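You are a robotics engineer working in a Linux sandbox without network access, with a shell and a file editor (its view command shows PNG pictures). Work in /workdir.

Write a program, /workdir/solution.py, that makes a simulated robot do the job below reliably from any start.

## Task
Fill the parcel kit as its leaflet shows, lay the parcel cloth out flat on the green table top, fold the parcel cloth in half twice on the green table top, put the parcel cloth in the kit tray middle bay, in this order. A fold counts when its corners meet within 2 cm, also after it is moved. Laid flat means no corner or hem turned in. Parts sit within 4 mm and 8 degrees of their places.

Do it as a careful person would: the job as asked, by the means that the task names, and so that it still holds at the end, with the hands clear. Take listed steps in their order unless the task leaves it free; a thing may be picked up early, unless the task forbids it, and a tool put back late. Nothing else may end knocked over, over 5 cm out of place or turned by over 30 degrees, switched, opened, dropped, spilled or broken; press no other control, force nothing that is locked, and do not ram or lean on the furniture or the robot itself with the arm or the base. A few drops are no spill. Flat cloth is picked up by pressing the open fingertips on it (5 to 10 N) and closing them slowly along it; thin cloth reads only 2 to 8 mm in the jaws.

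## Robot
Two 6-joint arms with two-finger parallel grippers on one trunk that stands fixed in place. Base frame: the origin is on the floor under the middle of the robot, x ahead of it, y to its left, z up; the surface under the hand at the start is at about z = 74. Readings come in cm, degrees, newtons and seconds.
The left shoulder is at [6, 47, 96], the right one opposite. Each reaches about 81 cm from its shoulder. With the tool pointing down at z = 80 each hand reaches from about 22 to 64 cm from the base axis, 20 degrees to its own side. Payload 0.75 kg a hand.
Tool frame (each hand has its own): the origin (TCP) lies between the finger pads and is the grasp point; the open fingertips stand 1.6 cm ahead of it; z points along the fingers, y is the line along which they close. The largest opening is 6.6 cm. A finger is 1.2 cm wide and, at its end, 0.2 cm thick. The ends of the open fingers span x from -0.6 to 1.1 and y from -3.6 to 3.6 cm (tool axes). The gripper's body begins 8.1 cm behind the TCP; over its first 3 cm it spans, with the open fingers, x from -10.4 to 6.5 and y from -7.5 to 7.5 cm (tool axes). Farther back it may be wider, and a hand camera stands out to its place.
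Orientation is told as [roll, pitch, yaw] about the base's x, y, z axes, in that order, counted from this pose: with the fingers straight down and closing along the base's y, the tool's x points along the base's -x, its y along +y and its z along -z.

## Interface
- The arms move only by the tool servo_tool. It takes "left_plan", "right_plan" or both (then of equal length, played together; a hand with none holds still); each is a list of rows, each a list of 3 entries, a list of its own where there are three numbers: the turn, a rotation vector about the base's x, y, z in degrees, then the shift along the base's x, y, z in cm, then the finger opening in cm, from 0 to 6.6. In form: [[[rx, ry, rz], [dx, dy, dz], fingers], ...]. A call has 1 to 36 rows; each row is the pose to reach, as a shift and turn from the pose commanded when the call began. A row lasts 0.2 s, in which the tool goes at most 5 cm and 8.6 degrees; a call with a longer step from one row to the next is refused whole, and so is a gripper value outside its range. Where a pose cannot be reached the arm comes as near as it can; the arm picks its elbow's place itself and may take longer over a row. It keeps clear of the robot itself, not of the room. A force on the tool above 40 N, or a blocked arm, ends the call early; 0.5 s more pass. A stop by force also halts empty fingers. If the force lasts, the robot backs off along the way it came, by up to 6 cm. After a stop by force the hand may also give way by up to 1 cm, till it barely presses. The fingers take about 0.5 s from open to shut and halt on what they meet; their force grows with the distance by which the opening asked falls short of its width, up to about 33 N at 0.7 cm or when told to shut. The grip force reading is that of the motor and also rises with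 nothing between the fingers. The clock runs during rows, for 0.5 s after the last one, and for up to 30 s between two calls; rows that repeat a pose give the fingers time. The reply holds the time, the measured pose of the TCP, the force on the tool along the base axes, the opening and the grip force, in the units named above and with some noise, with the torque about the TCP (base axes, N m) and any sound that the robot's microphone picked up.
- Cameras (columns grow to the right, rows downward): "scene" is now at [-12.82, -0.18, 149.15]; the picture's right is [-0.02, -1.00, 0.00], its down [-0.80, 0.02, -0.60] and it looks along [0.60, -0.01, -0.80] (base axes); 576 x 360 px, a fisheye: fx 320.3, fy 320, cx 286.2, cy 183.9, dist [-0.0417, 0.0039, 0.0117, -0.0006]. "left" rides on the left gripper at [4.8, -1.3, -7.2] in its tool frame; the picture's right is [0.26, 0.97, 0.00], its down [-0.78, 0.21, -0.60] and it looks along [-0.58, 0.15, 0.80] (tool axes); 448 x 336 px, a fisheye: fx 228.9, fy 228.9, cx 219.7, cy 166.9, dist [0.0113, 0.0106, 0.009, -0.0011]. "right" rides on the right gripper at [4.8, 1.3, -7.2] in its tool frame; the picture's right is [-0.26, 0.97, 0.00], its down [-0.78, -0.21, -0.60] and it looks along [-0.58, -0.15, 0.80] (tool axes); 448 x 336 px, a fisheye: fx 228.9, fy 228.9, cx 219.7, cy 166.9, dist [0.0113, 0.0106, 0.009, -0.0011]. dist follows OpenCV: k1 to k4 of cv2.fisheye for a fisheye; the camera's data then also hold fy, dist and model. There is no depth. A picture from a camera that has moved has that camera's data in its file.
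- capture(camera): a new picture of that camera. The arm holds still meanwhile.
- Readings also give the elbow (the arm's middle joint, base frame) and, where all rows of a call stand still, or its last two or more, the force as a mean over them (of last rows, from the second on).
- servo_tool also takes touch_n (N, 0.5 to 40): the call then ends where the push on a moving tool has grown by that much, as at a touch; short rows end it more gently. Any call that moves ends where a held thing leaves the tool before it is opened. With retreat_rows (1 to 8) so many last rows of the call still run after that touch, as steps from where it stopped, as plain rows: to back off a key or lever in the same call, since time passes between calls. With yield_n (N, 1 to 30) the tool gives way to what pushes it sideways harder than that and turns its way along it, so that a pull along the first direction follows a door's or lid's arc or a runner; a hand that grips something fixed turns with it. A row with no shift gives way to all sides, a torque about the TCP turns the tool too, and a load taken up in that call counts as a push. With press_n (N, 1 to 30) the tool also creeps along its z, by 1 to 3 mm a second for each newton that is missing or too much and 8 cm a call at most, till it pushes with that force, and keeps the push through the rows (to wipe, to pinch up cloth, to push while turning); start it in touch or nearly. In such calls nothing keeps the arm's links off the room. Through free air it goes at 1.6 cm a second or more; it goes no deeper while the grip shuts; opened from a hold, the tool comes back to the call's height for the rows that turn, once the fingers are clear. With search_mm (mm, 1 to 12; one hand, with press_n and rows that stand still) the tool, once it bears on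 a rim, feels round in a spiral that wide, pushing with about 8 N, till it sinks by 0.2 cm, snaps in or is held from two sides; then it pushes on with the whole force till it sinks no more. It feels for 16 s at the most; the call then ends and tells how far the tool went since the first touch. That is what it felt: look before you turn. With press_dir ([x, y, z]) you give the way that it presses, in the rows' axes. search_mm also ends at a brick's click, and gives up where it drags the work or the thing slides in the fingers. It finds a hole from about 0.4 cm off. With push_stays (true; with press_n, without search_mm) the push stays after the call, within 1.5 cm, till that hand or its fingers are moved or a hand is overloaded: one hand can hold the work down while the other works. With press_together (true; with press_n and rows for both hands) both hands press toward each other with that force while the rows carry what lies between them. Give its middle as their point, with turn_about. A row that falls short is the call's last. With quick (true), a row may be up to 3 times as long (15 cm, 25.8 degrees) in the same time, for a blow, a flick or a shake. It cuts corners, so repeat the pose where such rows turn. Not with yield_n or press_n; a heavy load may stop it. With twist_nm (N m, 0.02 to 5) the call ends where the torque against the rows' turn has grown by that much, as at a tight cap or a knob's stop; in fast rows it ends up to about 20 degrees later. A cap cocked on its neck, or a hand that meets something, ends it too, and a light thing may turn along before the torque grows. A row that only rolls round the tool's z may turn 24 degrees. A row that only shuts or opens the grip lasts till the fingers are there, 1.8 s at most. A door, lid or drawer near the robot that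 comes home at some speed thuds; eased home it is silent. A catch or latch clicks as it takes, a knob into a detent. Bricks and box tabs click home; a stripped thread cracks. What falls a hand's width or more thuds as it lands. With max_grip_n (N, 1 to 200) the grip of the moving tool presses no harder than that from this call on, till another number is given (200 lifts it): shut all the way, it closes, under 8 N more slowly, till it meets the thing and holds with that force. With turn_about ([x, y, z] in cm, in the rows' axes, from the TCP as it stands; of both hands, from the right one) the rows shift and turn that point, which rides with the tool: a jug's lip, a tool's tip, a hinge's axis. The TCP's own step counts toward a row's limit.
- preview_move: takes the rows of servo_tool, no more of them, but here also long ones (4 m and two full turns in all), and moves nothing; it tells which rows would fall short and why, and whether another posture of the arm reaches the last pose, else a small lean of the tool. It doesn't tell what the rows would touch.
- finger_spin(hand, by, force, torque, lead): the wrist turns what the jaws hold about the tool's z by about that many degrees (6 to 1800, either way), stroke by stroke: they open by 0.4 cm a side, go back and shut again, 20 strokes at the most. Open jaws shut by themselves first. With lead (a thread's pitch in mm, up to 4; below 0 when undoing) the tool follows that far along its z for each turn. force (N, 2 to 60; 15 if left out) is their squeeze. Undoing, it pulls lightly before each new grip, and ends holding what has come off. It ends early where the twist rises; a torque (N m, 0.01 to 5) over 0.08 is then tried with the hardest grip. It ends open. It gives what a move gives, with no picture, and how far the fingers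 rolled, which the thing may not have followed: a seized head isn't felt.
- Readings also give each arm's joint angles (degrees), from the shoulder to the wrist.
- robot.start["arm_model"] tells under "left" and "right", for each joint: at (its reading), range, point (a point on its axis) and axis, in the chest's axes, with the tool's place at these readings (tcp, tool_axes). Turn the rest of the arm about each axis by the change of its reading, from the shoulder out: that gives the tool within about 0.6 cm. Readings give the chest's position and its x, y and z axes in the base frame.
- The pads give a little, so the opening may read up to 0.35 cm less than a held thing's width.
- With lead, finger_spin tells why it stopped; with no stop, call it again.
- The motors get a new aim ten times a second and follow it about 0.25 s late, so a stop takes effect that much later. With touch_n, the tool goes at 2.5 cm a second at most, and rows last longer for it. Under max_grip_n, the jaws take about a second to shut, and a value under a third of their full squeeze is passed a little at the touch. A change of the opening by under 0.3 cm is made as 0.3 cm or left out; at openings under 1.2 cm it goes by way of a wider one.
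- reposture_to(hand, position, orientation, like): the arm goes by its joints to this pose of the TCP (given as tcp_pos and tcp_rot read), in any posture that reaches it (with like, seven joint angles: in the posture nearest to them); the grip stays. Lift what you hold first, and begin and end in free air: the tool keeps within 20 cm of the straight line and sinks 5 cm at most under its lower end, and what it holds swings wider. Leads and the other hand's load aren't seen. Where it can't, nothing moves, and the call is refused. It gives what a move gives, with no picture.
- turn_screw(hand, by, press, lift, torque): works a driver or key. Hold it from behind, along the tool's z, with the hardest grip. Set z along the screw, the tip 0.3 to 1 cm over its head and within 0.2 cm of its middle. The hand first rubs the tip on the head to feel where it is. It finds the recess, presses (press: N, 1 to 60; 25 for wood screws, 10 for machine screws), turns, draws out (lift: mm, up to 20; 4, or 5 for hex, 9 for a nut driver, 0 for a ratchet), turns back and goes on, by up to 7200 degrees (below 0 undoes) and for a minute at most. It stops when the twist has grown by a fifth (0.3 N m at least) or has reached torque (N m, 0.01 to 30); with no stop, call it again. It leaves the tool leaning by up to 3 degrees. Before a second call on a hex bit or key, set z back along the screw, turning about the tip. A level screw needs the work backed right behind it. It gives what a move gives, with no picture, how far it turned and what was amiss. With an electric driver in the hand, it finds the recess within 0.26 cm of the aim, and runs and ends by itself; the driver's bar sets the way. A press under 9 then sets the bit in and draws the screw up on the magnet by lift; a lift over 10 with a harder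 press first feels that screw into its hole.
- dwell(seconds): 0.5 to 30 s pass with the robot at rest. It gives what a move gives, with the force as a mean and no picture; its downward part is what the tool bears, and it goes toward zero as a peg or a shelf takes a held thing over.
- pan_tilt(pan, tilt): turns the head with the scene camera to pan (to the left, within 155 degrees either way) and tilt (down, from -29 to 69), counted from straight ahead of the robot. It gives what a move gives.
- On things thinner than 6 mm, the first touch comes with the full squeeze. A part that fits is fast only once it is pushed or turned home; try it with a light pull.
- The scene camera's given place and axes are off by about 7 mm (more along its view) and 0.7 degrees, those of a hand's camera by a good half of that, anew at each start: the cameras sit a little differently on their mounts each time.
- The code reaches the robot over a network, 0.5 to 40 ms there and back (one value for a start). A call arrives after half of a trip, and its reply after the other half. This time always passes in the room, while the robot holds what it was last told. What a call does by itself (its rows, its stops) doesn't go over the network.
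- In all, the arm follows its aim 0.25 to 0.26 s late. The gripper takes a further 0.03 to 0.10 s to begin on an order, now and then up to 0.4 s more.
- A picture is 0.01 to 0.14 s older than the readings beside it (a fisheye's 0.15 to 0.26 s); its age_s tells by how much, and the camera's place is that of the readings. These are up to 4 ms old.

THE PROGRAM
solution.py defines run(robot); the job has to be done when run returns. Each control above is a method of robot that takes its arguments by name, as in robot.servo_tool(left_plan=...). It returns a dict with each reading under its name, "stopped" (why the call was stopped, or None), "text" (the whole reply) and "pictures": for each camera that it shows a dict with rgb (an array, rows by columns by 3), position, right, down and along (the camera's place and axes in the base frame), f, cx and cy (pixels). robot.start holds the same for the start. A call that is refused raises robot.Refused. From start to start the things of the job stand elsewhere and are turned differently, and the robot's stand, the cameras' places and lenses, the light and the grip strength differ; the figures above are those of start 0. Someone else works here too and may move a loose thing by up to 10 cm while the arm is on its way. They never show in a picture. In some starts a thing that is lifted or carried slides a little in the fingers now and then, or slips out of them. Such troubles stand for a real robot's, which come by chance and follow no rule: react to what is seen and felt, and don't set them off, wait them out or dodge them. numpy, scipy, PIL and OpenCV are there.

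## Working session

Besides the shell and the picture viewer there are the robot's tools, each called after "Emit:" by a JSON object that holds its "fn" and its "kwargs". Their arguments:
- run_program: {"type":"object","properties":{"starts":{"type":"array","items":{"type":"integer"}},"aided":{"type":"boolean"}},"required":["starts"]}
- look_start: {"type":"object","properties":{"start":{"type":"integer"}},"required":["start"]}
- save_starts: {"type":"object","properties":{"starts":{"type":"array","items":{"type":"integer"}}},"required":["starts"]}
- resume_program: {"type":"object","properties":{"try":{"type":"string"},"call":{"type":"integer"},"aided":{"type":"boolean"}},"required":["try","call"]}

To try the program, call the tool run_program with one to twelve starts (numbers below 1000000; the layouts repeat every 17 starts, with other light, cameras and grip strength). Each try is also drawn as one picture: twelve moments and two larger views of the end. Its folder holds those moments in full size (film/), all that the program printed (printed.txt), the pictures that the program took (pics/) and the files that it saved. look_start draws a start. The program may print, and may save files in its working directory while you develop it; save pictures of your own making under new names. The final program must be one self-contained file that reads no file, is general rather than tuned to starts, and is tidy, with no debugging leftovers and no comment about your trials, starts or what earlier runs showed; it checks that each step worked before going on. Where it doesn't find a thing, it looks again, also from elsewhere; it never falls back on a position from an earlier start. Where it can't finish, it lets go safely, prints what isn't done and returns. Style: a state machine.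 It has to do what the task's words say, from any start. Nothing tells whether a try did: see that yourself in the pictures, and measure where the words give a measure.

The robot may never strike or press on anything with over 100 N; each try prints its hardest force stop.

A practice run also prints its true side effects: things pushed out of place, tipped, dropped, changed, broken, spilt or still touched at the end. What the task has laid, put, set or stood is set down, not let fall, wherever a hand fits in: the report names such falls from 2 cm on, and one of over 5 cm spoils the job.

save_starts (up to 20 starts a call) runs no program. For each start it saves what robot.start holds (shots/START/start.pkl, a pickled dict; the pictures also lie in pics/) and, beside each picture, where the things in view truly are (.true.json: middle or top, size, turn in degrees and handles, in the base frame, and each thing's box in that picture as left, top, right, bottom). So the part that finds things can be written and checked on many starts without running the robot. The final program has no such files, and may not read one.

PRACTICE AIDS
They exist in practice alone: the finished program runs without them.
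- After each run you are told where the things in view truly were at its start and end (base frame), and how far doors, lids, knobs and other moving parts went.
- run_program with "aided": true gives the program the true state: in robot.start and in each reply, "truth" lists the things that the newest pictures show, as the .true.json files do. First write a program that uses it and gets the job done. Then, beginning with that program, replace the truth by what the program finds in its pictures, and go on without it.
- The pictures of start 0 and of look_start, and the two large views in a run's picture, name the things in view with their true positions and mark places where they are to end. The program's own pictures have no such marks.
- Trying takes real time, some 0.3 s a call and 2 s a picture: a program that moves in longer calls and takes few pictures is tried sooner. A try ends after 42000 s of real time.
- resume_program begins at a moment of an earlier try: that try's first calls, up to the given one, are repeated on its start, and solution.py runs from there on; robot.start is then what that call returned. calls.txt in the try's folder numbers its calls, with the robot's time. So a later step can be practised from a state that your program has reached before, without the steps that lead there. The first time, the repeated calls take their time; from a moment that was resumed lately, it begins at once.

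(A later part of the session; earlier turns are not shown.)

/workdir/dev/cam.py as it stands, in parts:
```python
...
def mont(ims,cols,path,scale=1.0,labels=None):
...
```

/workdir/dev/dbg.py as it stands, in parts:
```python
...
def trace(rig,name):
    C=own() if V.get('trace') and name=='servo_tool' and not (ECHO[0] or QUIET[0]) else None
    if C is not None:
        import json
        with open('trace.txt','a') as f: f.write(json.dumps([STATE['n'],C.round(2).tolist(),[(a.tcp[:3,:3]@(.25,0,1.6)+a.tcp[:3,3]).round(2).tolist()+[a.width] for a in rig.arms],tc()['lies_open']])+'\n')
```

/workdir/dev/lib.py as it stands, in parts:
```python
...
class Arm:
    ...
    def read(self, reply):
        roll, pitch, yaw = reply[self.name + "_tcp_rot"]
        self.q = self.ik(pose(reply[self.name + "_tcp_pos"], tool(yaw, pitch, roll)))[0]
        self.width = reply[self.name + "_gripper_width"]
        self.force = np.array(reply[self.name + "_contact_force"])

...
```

View /workdir/pics/a.png

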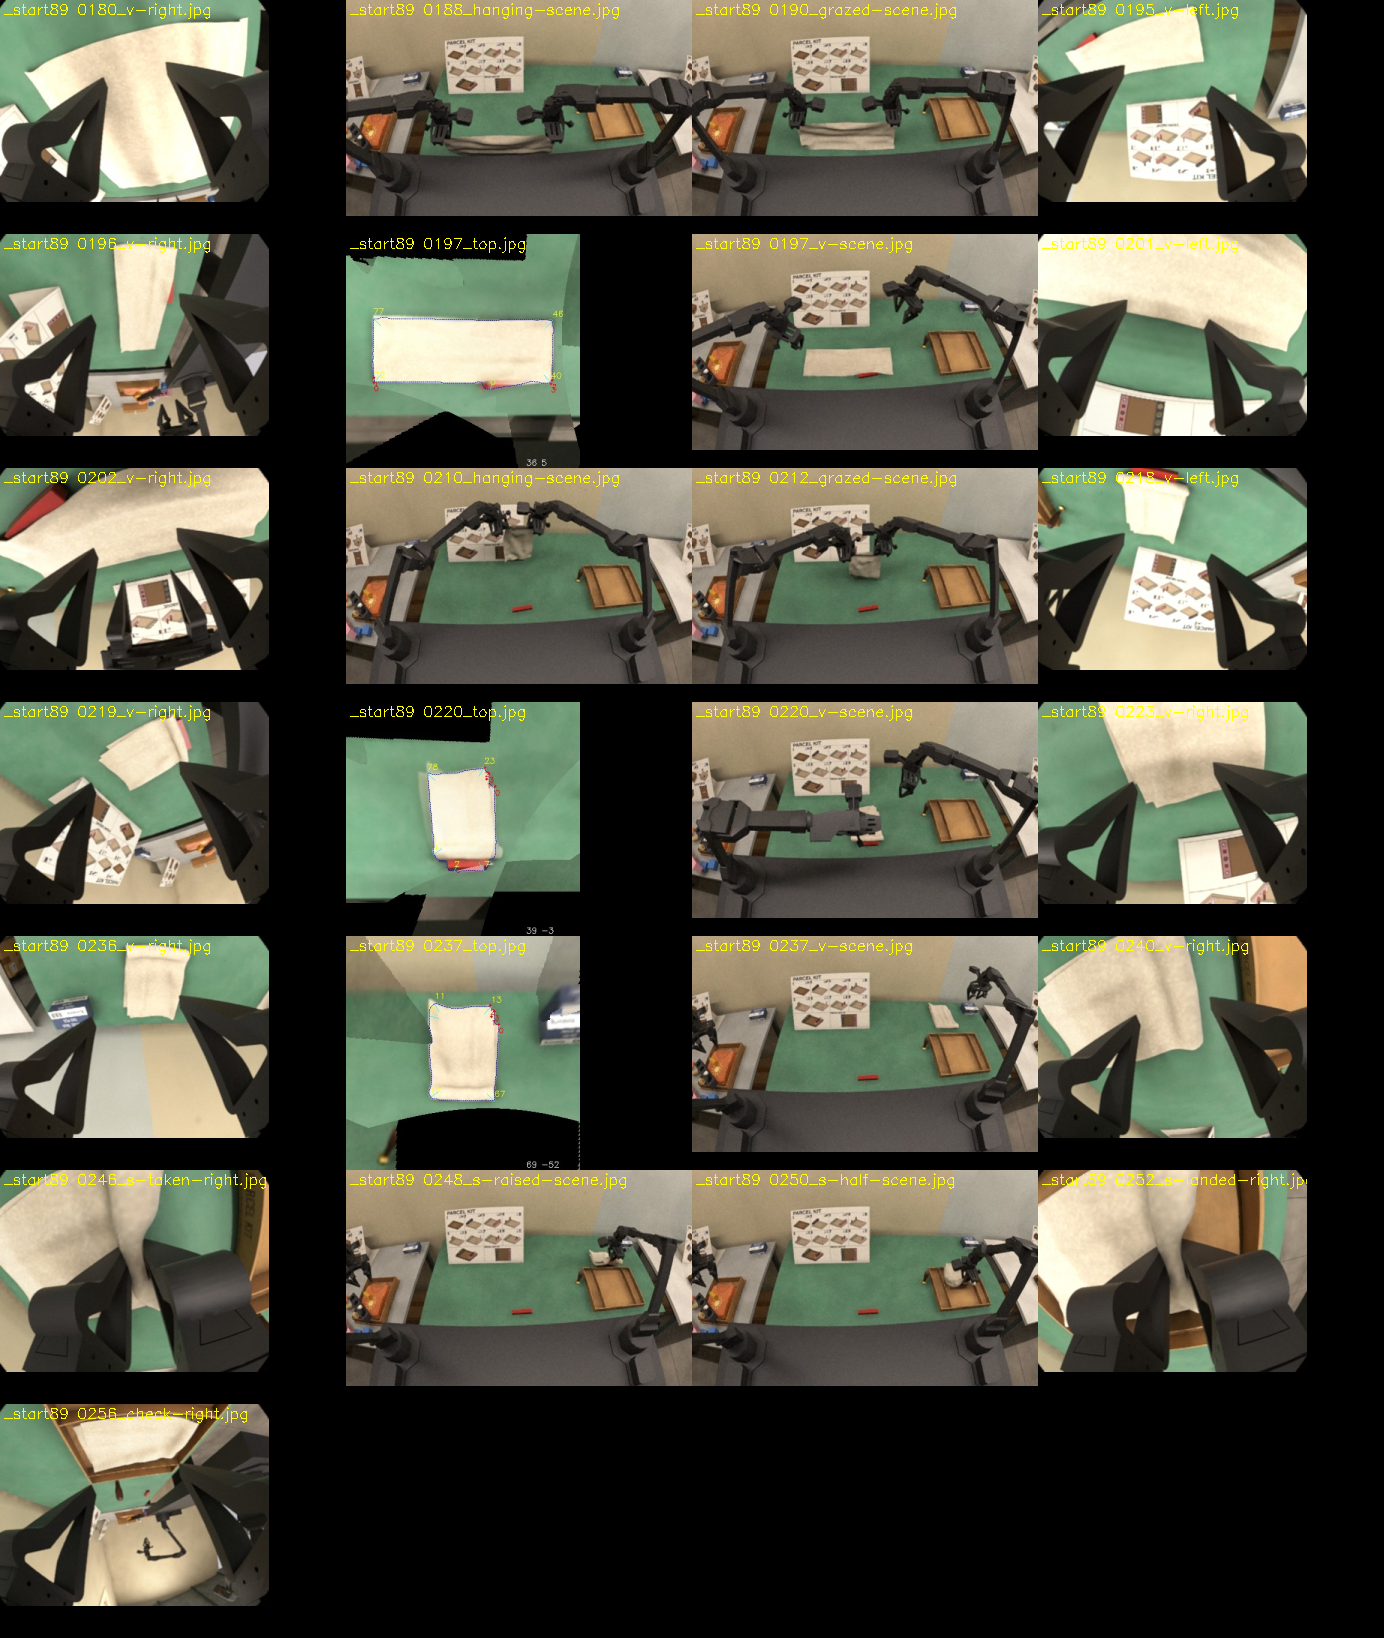

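```bash
cd /workdir; cat > dev/t50.py <<'E'
# flipped fold 2: tips relative to the left fingers around each pinch
import json,sys,re,numpy as np
np.set_printoptions(precision=1,suppress=True,linewidth=200)
for s in (88,92,93,95):
    tr={r[0]:r for r in map(json.loads,open(f'/workdir/runs/022_start{s}/trace.txt'))}
    log=open(f'/workdir/runs/022_start{s}/log.txt').read().split('\n')
    a=[int(l[1:].split()[0]) for l in log if 'STATE fold over' in l][0]; b=[int(l[1:].split()[0]) for l in log if 'did fold over' in l][0]
    C=np.array(tr[max(k for k in tr if k<=a)][1]); ks=np.argsort(C[:,1])[:2]; ks=ks[np.argsort(C[ks,2])]; print('==',s,'right tips (low first)',ks)
    for l in log:
        if 'offset' in l and a<=int(l[1:].split()[0])<=b: print('   ',l[:110])
    ns=[n for n in sorted(tr) if a<n<=b]; last=None
    for n in ns:
        C=np.array(tr[n][1]); P=np.array(tr[n][2][0]); R=np.array(tr[n][2][1])
        if P[2]>78 and P[3]>1: continue
        row=np.round(np.r_[(C[ks[0]]-np.r_[P[:2],74]),(C[ks[1]]-np.r_[P[:2],74])],1)
        print(n,'L',np.round(P[:3]-(0,0,74),1),'w %.2f %.2f'%(P[3],R[3]),'tips',row[:3],row[3:])
E
python3 dev/t50.py | awk '/^==/{c=0} {c++; if(c<=26) print}'
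```

```text
== 88 right tips (low first) [2 3]
    [268 635] offset [26.91 -6.05] [0.39 1.24] 43 0.85
    [268 635] offset [42.21 -6.56] [ 0.24 -1.16] 41 0.72
    [296 690] offset [27.83  8.82] [ 1.57 -0.9 ] 45 0.36
269 L [30.4 -4.5  1.5] w 4.60 4.60 tips [ 2.8 -2.7  0.1] [-1.6 -1.6  0.2]
270 L [30.6 -4.2  0.7] w 4.60 4.60 tips [ 2.5 -3.2  0.1] [-1.9 -2.2  0.2]
271 L [30.6 -4.1  0.3] w 4.62 4.60 tips [ 2.3 -3.4  0.1] [-2.  -2.2  0.1]
272 L [30.8 -2.1  0.4] w 0.36 0.42 tips [ 3.2 -4.6  0.1] [-1.4  0.1  0.7]
273 L [30.6 -1.8  1.6] w 0.21 0.40 tips [ 4.5 -5.3  0.1] [-1.3  0.   2. ]
274 L [30.8 -1.8  0.8] w 0.21 0.40 tips [ 4.4 -5.3  0.1] [-1.2  0.1  1.1]
275 L [30.8 -1.9  0.4] w 0.21 0.40 tips [ 4.4 -5.3  0.1] [-1.3  0.   0.8]
276 L [30.6 -4.1  0.4] w 4.60 0.40 tips [ 4.7 -3.1  0.1] [-1.   0.6  0.4]
277 L [30.5 -3.8  1.3] w 4.58 0.40 tips [ 4.8 -3.5  0.1] [-1.6 -0.5  0.4]
278 L [30.5 -3.9  1.4] w 5.07 0.40 tips [ 4.9 -3.4  0.1] [-1.5 -0.5  0.4]
279 L [30.6 -3.9  1. ] w 5.07 0.40 tips [ 4.8 -3.4  0.1] [-1.7 -0.5  0.4]
280 L [30.6 -4.   0.8] w 5.07 0.40 tips [ 4.8 -3.3  0.1] [-1.7 -0.4  0.4]
281 L [30.6 -3.8  0.3] w 5.05 0.40 tips [ 4.7 -3.4  0.1] [-1.8 -0.6  0.2]
282 L [30.4 -1.4  0.4] w 0.23 0.40 tips [ 4.7 -5.5  0.1] [-1.3  0.   1.4]
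283 L [30.2 -1.2  2. ] w 0.23 0.40 tips [ 5.2 -6.   0.1] [-1.3 -0.   3.1]
284 L [30.6 -1.5  0.7] w 0.23 0.40 tips [ 4.8 -5.6  0.1] [-1.3  0.   1.7]
285 L [30.7 -1.4  0.4] w 0.23 0.40 tips [ 4.7 -5.7  0.1] [-1.3  0.   1.4]
286 L [30.7 -3.8  0.3] w 5.15 0.40 tips [ 4.8 -3.4  0.1] [-0.9  0.4  0.2]
287 L [30.6 -3.7  2. ] w 5.13 0.40 tips [ 4.9 -3.5  0.1] [-1.5 -0.3  0.2]
288 L [30.6 -3.7  2. ] w 5.62 0.40 tips [ 4.9 -3.5  0.1] [-1.6 -0.3  0.2]
289 L [30.5 -3.6  1.4] w 5.62 0.40 tips [ 5.  -3.6  0.1] [-1.5 -0.4  0.2]
290 L [30.6 -3.6  0.5] w 5.62 0.40 tips [ 4.9 -3.6  0.1] [-1.4 -0.4  0.2]
== 92 right tips (low first) [2 3]
    [174 427] offset [29.19 -6.36] [0.04 0.  ] 46 0.64
    [174 427] offset [44.51 -6.61] [0.27 0.46] 45 0.19
    [182 444] offset [29.53  8.78] [ 0.96 -2.38] 42 0.90
175 L [31.6 -4.7  1.5] w 4.61 4.56 tips [-2.  -1.5  0.1] [-2.7 -0.6  0.3]
176 L [31.6 -4.8  0.9] w 4.61 4.56 tips [-1.9 -1.4  0.1] [-2.6 -0.5  0.3]
177 L [31.6 -4.7  0.4] w 4.58 4.56 tips [-2.  -1.4  0.1] [-2.7 -0.5  0.3]
178 L [31.6 -2.6  0.5] w 0.89 0.24 tips [-1.4 -0.2  0.1] [-2.3 -0.4  1.9]
179 L [31.6 -2.6  2.3] w 0.86 0.24 tips [-1.1 -0.2  1.7] [-2.3 -0.3  3.7]
181 L [31.   2.   5.3] w 0.84 0.24 tips [ 8.5 -9.2  4.1] [-1.9  0.2  7.1]
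183 L [29.   3.9  1.5] w 0.84 0.24 tips [ 9.8 -8.8  4.4] [-1.9  0.2  3.4]
184 L [29.   4.9  1.3] w 2.38 2.42 tips [ 9.9 -9.9  4.3] [-0.2  2.   3.9]
188 L [29.   1.7  4.1] w 0.96 2.42 tips [ 9.9 -6.6  4.2] [-1.7  6.3  0.7]
189 L [29.   1.6  0.8] w 0.96 2.42 tips [ 9.8 -6.5  4.2] [-1.7  6.4  0.7]
190 L [28.9  1.7  0.3] w 0.84 2.42 tips [ 9.9 -6.6  4.2] [-1.5  6.4  0.8]
191 L [28.8  4.3  0.4] w 6.58 2.42 tips [10.  -9.2  4.1] [-1.7  3.6  0.3]
== 93 right tips (low first) [1 0]
    [288 622] offset [29.04 -8.86] [0.57 0.79] 46 1.45
    [288 622] offset [44.83 -7.44] [-0.17 -0.29] 42 1.06
    [316 678] offset [28.87  8.73] [ 0.68 -3.65] 37 0.54
289 L [32.1 -6.8  1.6] w 4.58 4.56 tips [-2.1 -0.2  0.1] [ 1.3 -1.8  0.3]
290 L [32.1 -6.6  0.6] w 4.58 4.56 tips [-2.1 -0.5  0.1] [ 1.3 -2.   0.3]
291 L [32.1 -6.6  0.4] w 4.58 4.55 tips [-2.1 -0.6  0.1] [ 1.3 -2.   0.3]
292 L [32.1 -4.6  0.5] w 0.20 0.46 tips [-1.4 -0.1  0.1] [ 2.  -2.7  0.7]
293 L [32.1 -4.2  1.8] w 0.20 0.36 tips [-1.4 -0.1  1.4] [ 3.1 -4.1  0.6]
294 L [32.1 -4.4  0.8] w 0.20 0.36 tips [-1.4 -0.   0.4] [ 2.8 -3.9  0.8]
295 L [32.2 -4.4  0.5] w 0.20 0.36 tips [-1.4 -0.1  0.1] [ 2.8 -3.9  0.8]
296 L [32.3 -6.4  0.4] w 4.60 0.36 tips [-0.9  2.   0.1] [ 2.9 -1.9  0.7]
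297 L [32.3 -6.2  1.7] w 4.57 0.36 tips [-0.4  1.3  0.1] [ 2.9 -2.1  0.7]
298 L [32.3 -6.2  1.8] w 5.08 0.36 tips [-0.4  1.3  0.1] [ 2.8 -2.2  0.8]
299 L [32.1 -6.4  1.5] w 5.08 0.36 tips [-0.2  1.5  0.1] [ 3.  -1.9  0.8]
300 L [32.  -6.4  0.5] w 5.08 0.36 tips [-0.1  1.5  0.1] [ 3.2 -1.9  0.9]
301 L [32.  -6.4  0.5] w 5.06 0.36 tips [-0.1  1.5  0.1] [ 3.1 -2.   0.9]
302 L [32.  -4.   0.5] w 0.23 0.36 tips [ 0.1 -0.   0.4] [ 3.2 -4.5  1.3]
303 L [32.  -4.1  2.1] w 0.23 0.36 tips [ 0.1 -0.   2. ] [ 3.2 -4.4  1.5]
304 L [31.9 -3.8  0.5] w 0.23 0.36 tips [ 0.1 -0.1  0.4] [ 3.2 -4.6  1.5]
305 L [32.  -3.8  0.5] w 0.23 0.36 tips [ 0.1 -0.   0.4] [ 3.2 -4.6  1.5]
306 L [32.3 -6.2  0.5] w 5.16 0.36 tips [0.9 2.  0.1] [ 3.  -2.2  1.6]
307 L [32.2 -6.2  1.9] w 5.14 0.36 tips [0.8 1.7 0.1] [ 3.  -2.3  1.5]
308 L [32.3 -6.2  1.9] w 5.63 0.36 tips [0.8 1.7 0.1] [ 3.  -2.3  1.5]
309 L [32.1 -6.1  1.5] w 5.63 0.36 tips [0.9 1.6 0.1] [ 3.2 -2.4  1.5]
310 L [32.1 -6.   0.5] w 5.63 0.36 tips [0.9 1.4 0.1] [ 3.2 -2.5  1.6]
== 95 right tips (low first) [2 3]
    [199 449] offset [28.23 -7.12] [-0.06  0.46] 43 0.52
    [199 449] offset [45.13 -6.7 ] [0.02 0.15] 45 0.13
200 L [30.9 -5.6  1.4] w 4.56 4.56 tips [-2.1 -1.1  0.1] [ 0.5 -0.8  0.6]
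201 L [31.  -5.4  0.6] w 4.56 4.56 tips [-2.2 -1.3  0.1] [ 0.4 -1.   0.6]
202 L [31.  -5.4  0.3] w 4.58 4.58 tips [-2.2 -1.4  0.2] [ 0.4 -1.1  0.6]
203 L [31.1 -3.3  0.4] w 0.29 0.74 tips [-1.5  0.1  1.2] [ 1.1 -1.5  3.3]
204 L [31.2 -3.3  2.3] w 0.24 0.22 tips [-1.5  0.   3.1] [0.5 1.  4.8]
205 L [31.2 -3.3  2.3] w 0.24 0.22 tips [-1.5  0.   3.1] [ 1.3 -0.   4.6]
206 L [31.2 -3.3  2.3] w 0.24 0.22 tips [-1.5  0.   3.1] [1.3 0.  4.6]
207 L [31.2 -3.3  2.3] w 0.24 4.63 tips [-1.5  0.   3.2] [ 1.6 -0.2  4.7]
208 L [31.2 -3.3  2.4] w 0.24 4.63 tips [-1.5  0.   3.2] [ 1.6 -0.2  4.7]
209 L [31.2 -3.3  2.4] w 0.24 5.11 tips [-1.5  0.   3.2] [ 1.7 -0.2  4.7]
210 L [31.2 -3.3  2.4] w 0.24 5.11 tips [-1.6  0.1  3.2] [ 1.6 -0.1  4.7]
211 L [31.2 -3.3  2.5] w 0.24 5.11 tips [-1.6  0.1  3.3] [ 1.6 -0.1  4.7]
212 L [31.2 -3.3  2.5] w 0.24 5.14 tips [-1.6  0.1  3.3] [ 1.6 -0.1  4.7]
213 L [31.2 -3.3  2.5] w 0.24 3.07 tips [-1.5  0.1  3.3] [1.7 0.1 4.8]
214 L [31.2 -3.3  2.5] w 0.24 0.19 tips [-1.6  0.1  3.3] [4.  4.5 1.2]
215 L [31.2 -3.3  2.6] w 0.24 0.19 tips [-1.4  0.1  3.4] [3.  4.4 0.5]
216 L [31.2 -3.3  2.6] w 0.24 0.19 tips [-1.5  0.1  3.4] [2.9 4.4 1.1]
217 L [31.2 -3.3  2.6] w 0.24 5.11 tips [-1.5  0.1  3.4] [2.7 4.5 0.9]
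218 L [31.2 -3.3  2.6] w 0.24 5.11 tips [-1.5  0.1  3.5] [2.9 4.4 0.9]
219 L [31.2 -3.3  2.7] w 0.24 5.62 tips [-1.5  0.1  3.5] [2.9 4.4 0.9]
220 L [31.2 -3.3  2.7] w 0.24 5.62 tips [-1.5  0.1  3.5] [2.9 4.4 0.9]
221 L [31.2 -3.3  2.7] w 0.24 5.62 tips [-1.5  0.1  3.5] [2.9 4.4 0.9]
222 L [31.2 -3.4  2.7] w 0.24 5.62 tips [-1.5  0.1  3.5] [2.9 4.5 0.9]
```

```bash
cd /workdir; python3 - <<'E'
import sys,glob; sys.path.insert(0,'/workdir/dev')
from cam import *
ims=[];names=[]
for s in (88,92,93,95):
    fs=sorted(glob.glob(f'/workdir/runs/022_start{s}/dbg/*')); k=[i for i,f in enumerate(fs) if 'taken-left' in f][0]
    pre=[f for f in fs[:k] if 'v-left' in f][-1]; post=[f for f in fs[k:] if 'v-left' in f][0]; fol=[f for f in fs[k:] if 'folded' in f][0]
    for f in (pre,fs[k],post,fol): ims.append(np.array(Image.open(f).convert('RGB'))); names.append(f'{s} '+f.split('/')[-1])
mont(ims,4,'/workdir/pics/a.png',0.75,names)
E
```

```text
(no output)
```

```bash
cd /workdir; ls; wc src/*.py
```

```text
dev
pics
runs
shots
solution.py
src
src_014
src_015
src_016
src_016b
src_017
src_020
src_021
start0
## 29 Dec 01:45: 016 fold: hem between hands rolled back, leading finger in a loop dragged cloth. Building own offline cloth sim (dev/jit.py, dev/sim.py) to screen strategies.
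## 29 Dec 03:00 model: one layer crease-lift best (0.4-0.8); two layers crease-lift long order 3.4-8.5, short order 2.8-7 (1.1-2.4 with bias); flipped infeasible. Plan: kit robust, spread robust, fold 1 crease-lift, fold 2 variants on real runs.
## 29 Dec 03:15 ideas: undo on a stack slips at the wrong interface (only top layer flattens); undo on bare floor should work. Candidates: (a) edge grip by flex-and-flip (inner finger pins, outer abuts and rises), (b) tip-aiming with right chirality, ridge left, (c) crease-lift with bias. Run 017 = primitive study.
## 29 Dec 03:35 launching run 017 (dev/e8.py, starts 63-74)
## run 017 done: spreading failed in 8/12 (5 rounds); 68,69,71,72 folded
## 29 Dec 04:45 analysis of 017: stretch stopped early (absolute lag test); pair bonuses outweighed cleanliness -> diagonal traps; fetch ruins open cloth; narrow spans 'cannot carry'; tail tucks (trailing path slack at touchdown -> front-load drag).
Flipped abut fold 2: top layer's ear stands 2-3 cm and falls OUTWARD on release (aim short by ~3.5), bottom layer loops (loses 1-2 + 1.26). Lift the end where the BOTTOM layer protrudes (right end, tips near, usual face). Never print TEXT log lines.
## 29 Dec 04:50: sequential experiments from 017_start71 ck 241 (dev/e9.py, variants popped from dev/queue.json): flipped fold 2 (short aim, wipe), crease-lift fold 2 (1/2 hands), stow by abut pinch on the closed edge with heel at touchdown.
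018: flip w=4.6 (extra 1.0) + wipe -> 1.4 cm. stow end (w5.5) -> 6 cm
019: fold again 1.6 (3d 2.0); stow abut along diagonal w4.8: lower layers loop, 2.0 (3d 3.1); wipe in bay drags packet. Next: pinch ACROSS the diagonal
020: fold 1.6 (3d 1.7) w/ wipe 5.0; stow ACROSS diagonal (d3.8, w6.4): 3 layers stay within 1.3, bottom layer slipped out of the jaws while hanging.
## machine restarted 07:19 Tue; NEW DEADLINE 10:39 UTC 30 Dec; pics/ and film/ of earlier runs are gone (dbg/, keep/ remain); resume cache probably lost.
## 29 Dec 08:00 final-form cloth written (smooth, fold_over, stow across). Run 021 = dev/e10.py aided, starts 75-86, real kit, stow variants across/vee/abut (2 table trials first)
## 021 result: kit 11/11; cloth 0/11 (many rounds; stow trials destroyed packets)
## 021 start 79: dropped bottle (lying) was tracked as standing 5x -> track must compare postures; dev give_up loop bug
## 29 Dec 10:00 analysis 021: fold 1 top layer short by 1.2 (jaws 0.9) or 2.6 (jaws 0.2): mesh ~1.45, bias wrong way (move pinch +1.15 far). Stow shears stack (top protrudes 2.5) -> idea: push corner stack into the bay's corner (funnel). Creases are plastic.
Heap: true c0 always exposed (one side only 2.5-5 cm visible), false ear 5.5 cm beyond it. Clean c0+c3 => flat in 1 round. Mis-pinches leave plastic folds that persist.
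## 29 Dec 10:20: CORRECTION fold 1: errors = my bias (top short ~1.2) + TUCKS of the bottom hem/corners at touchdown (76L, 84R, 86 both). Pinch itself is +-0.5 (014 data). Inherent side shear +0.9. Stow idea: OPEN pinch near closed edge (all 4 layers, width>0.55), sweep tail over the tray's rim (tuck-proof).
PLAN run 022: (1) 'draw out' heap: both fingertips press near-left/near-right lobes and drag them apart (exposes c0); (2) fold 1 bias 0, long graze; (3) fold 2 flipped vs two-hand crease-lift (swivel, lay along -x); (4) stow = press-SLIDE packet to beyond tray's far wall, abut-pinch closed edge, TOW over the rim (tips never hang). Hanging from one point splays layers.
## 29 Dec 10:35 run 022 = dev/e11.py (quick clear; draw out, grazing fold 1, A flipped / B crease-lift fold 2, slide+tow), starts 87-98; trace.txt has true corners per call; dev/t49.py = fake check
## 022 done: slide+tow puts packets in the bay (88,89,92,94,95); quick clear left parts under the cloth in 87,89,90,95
   327   1807  13668 src/a_base.py
   565   3701  28974 src/b_vision.py
    58    299   2705 src/c_calib.py
   318   1826  16112 src/d_rig.py
   275   1836  15134 src/e_find.py
   132    904   7439 src/e_outline.py
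   558   3614  30346 src/f_kit.py
   310   2063  16392 src/g_cloth.py
   565   3799  31705 src/h_cloth.py
   167    560   5844 src/z_job.py
  3275  20409 168319 total
```

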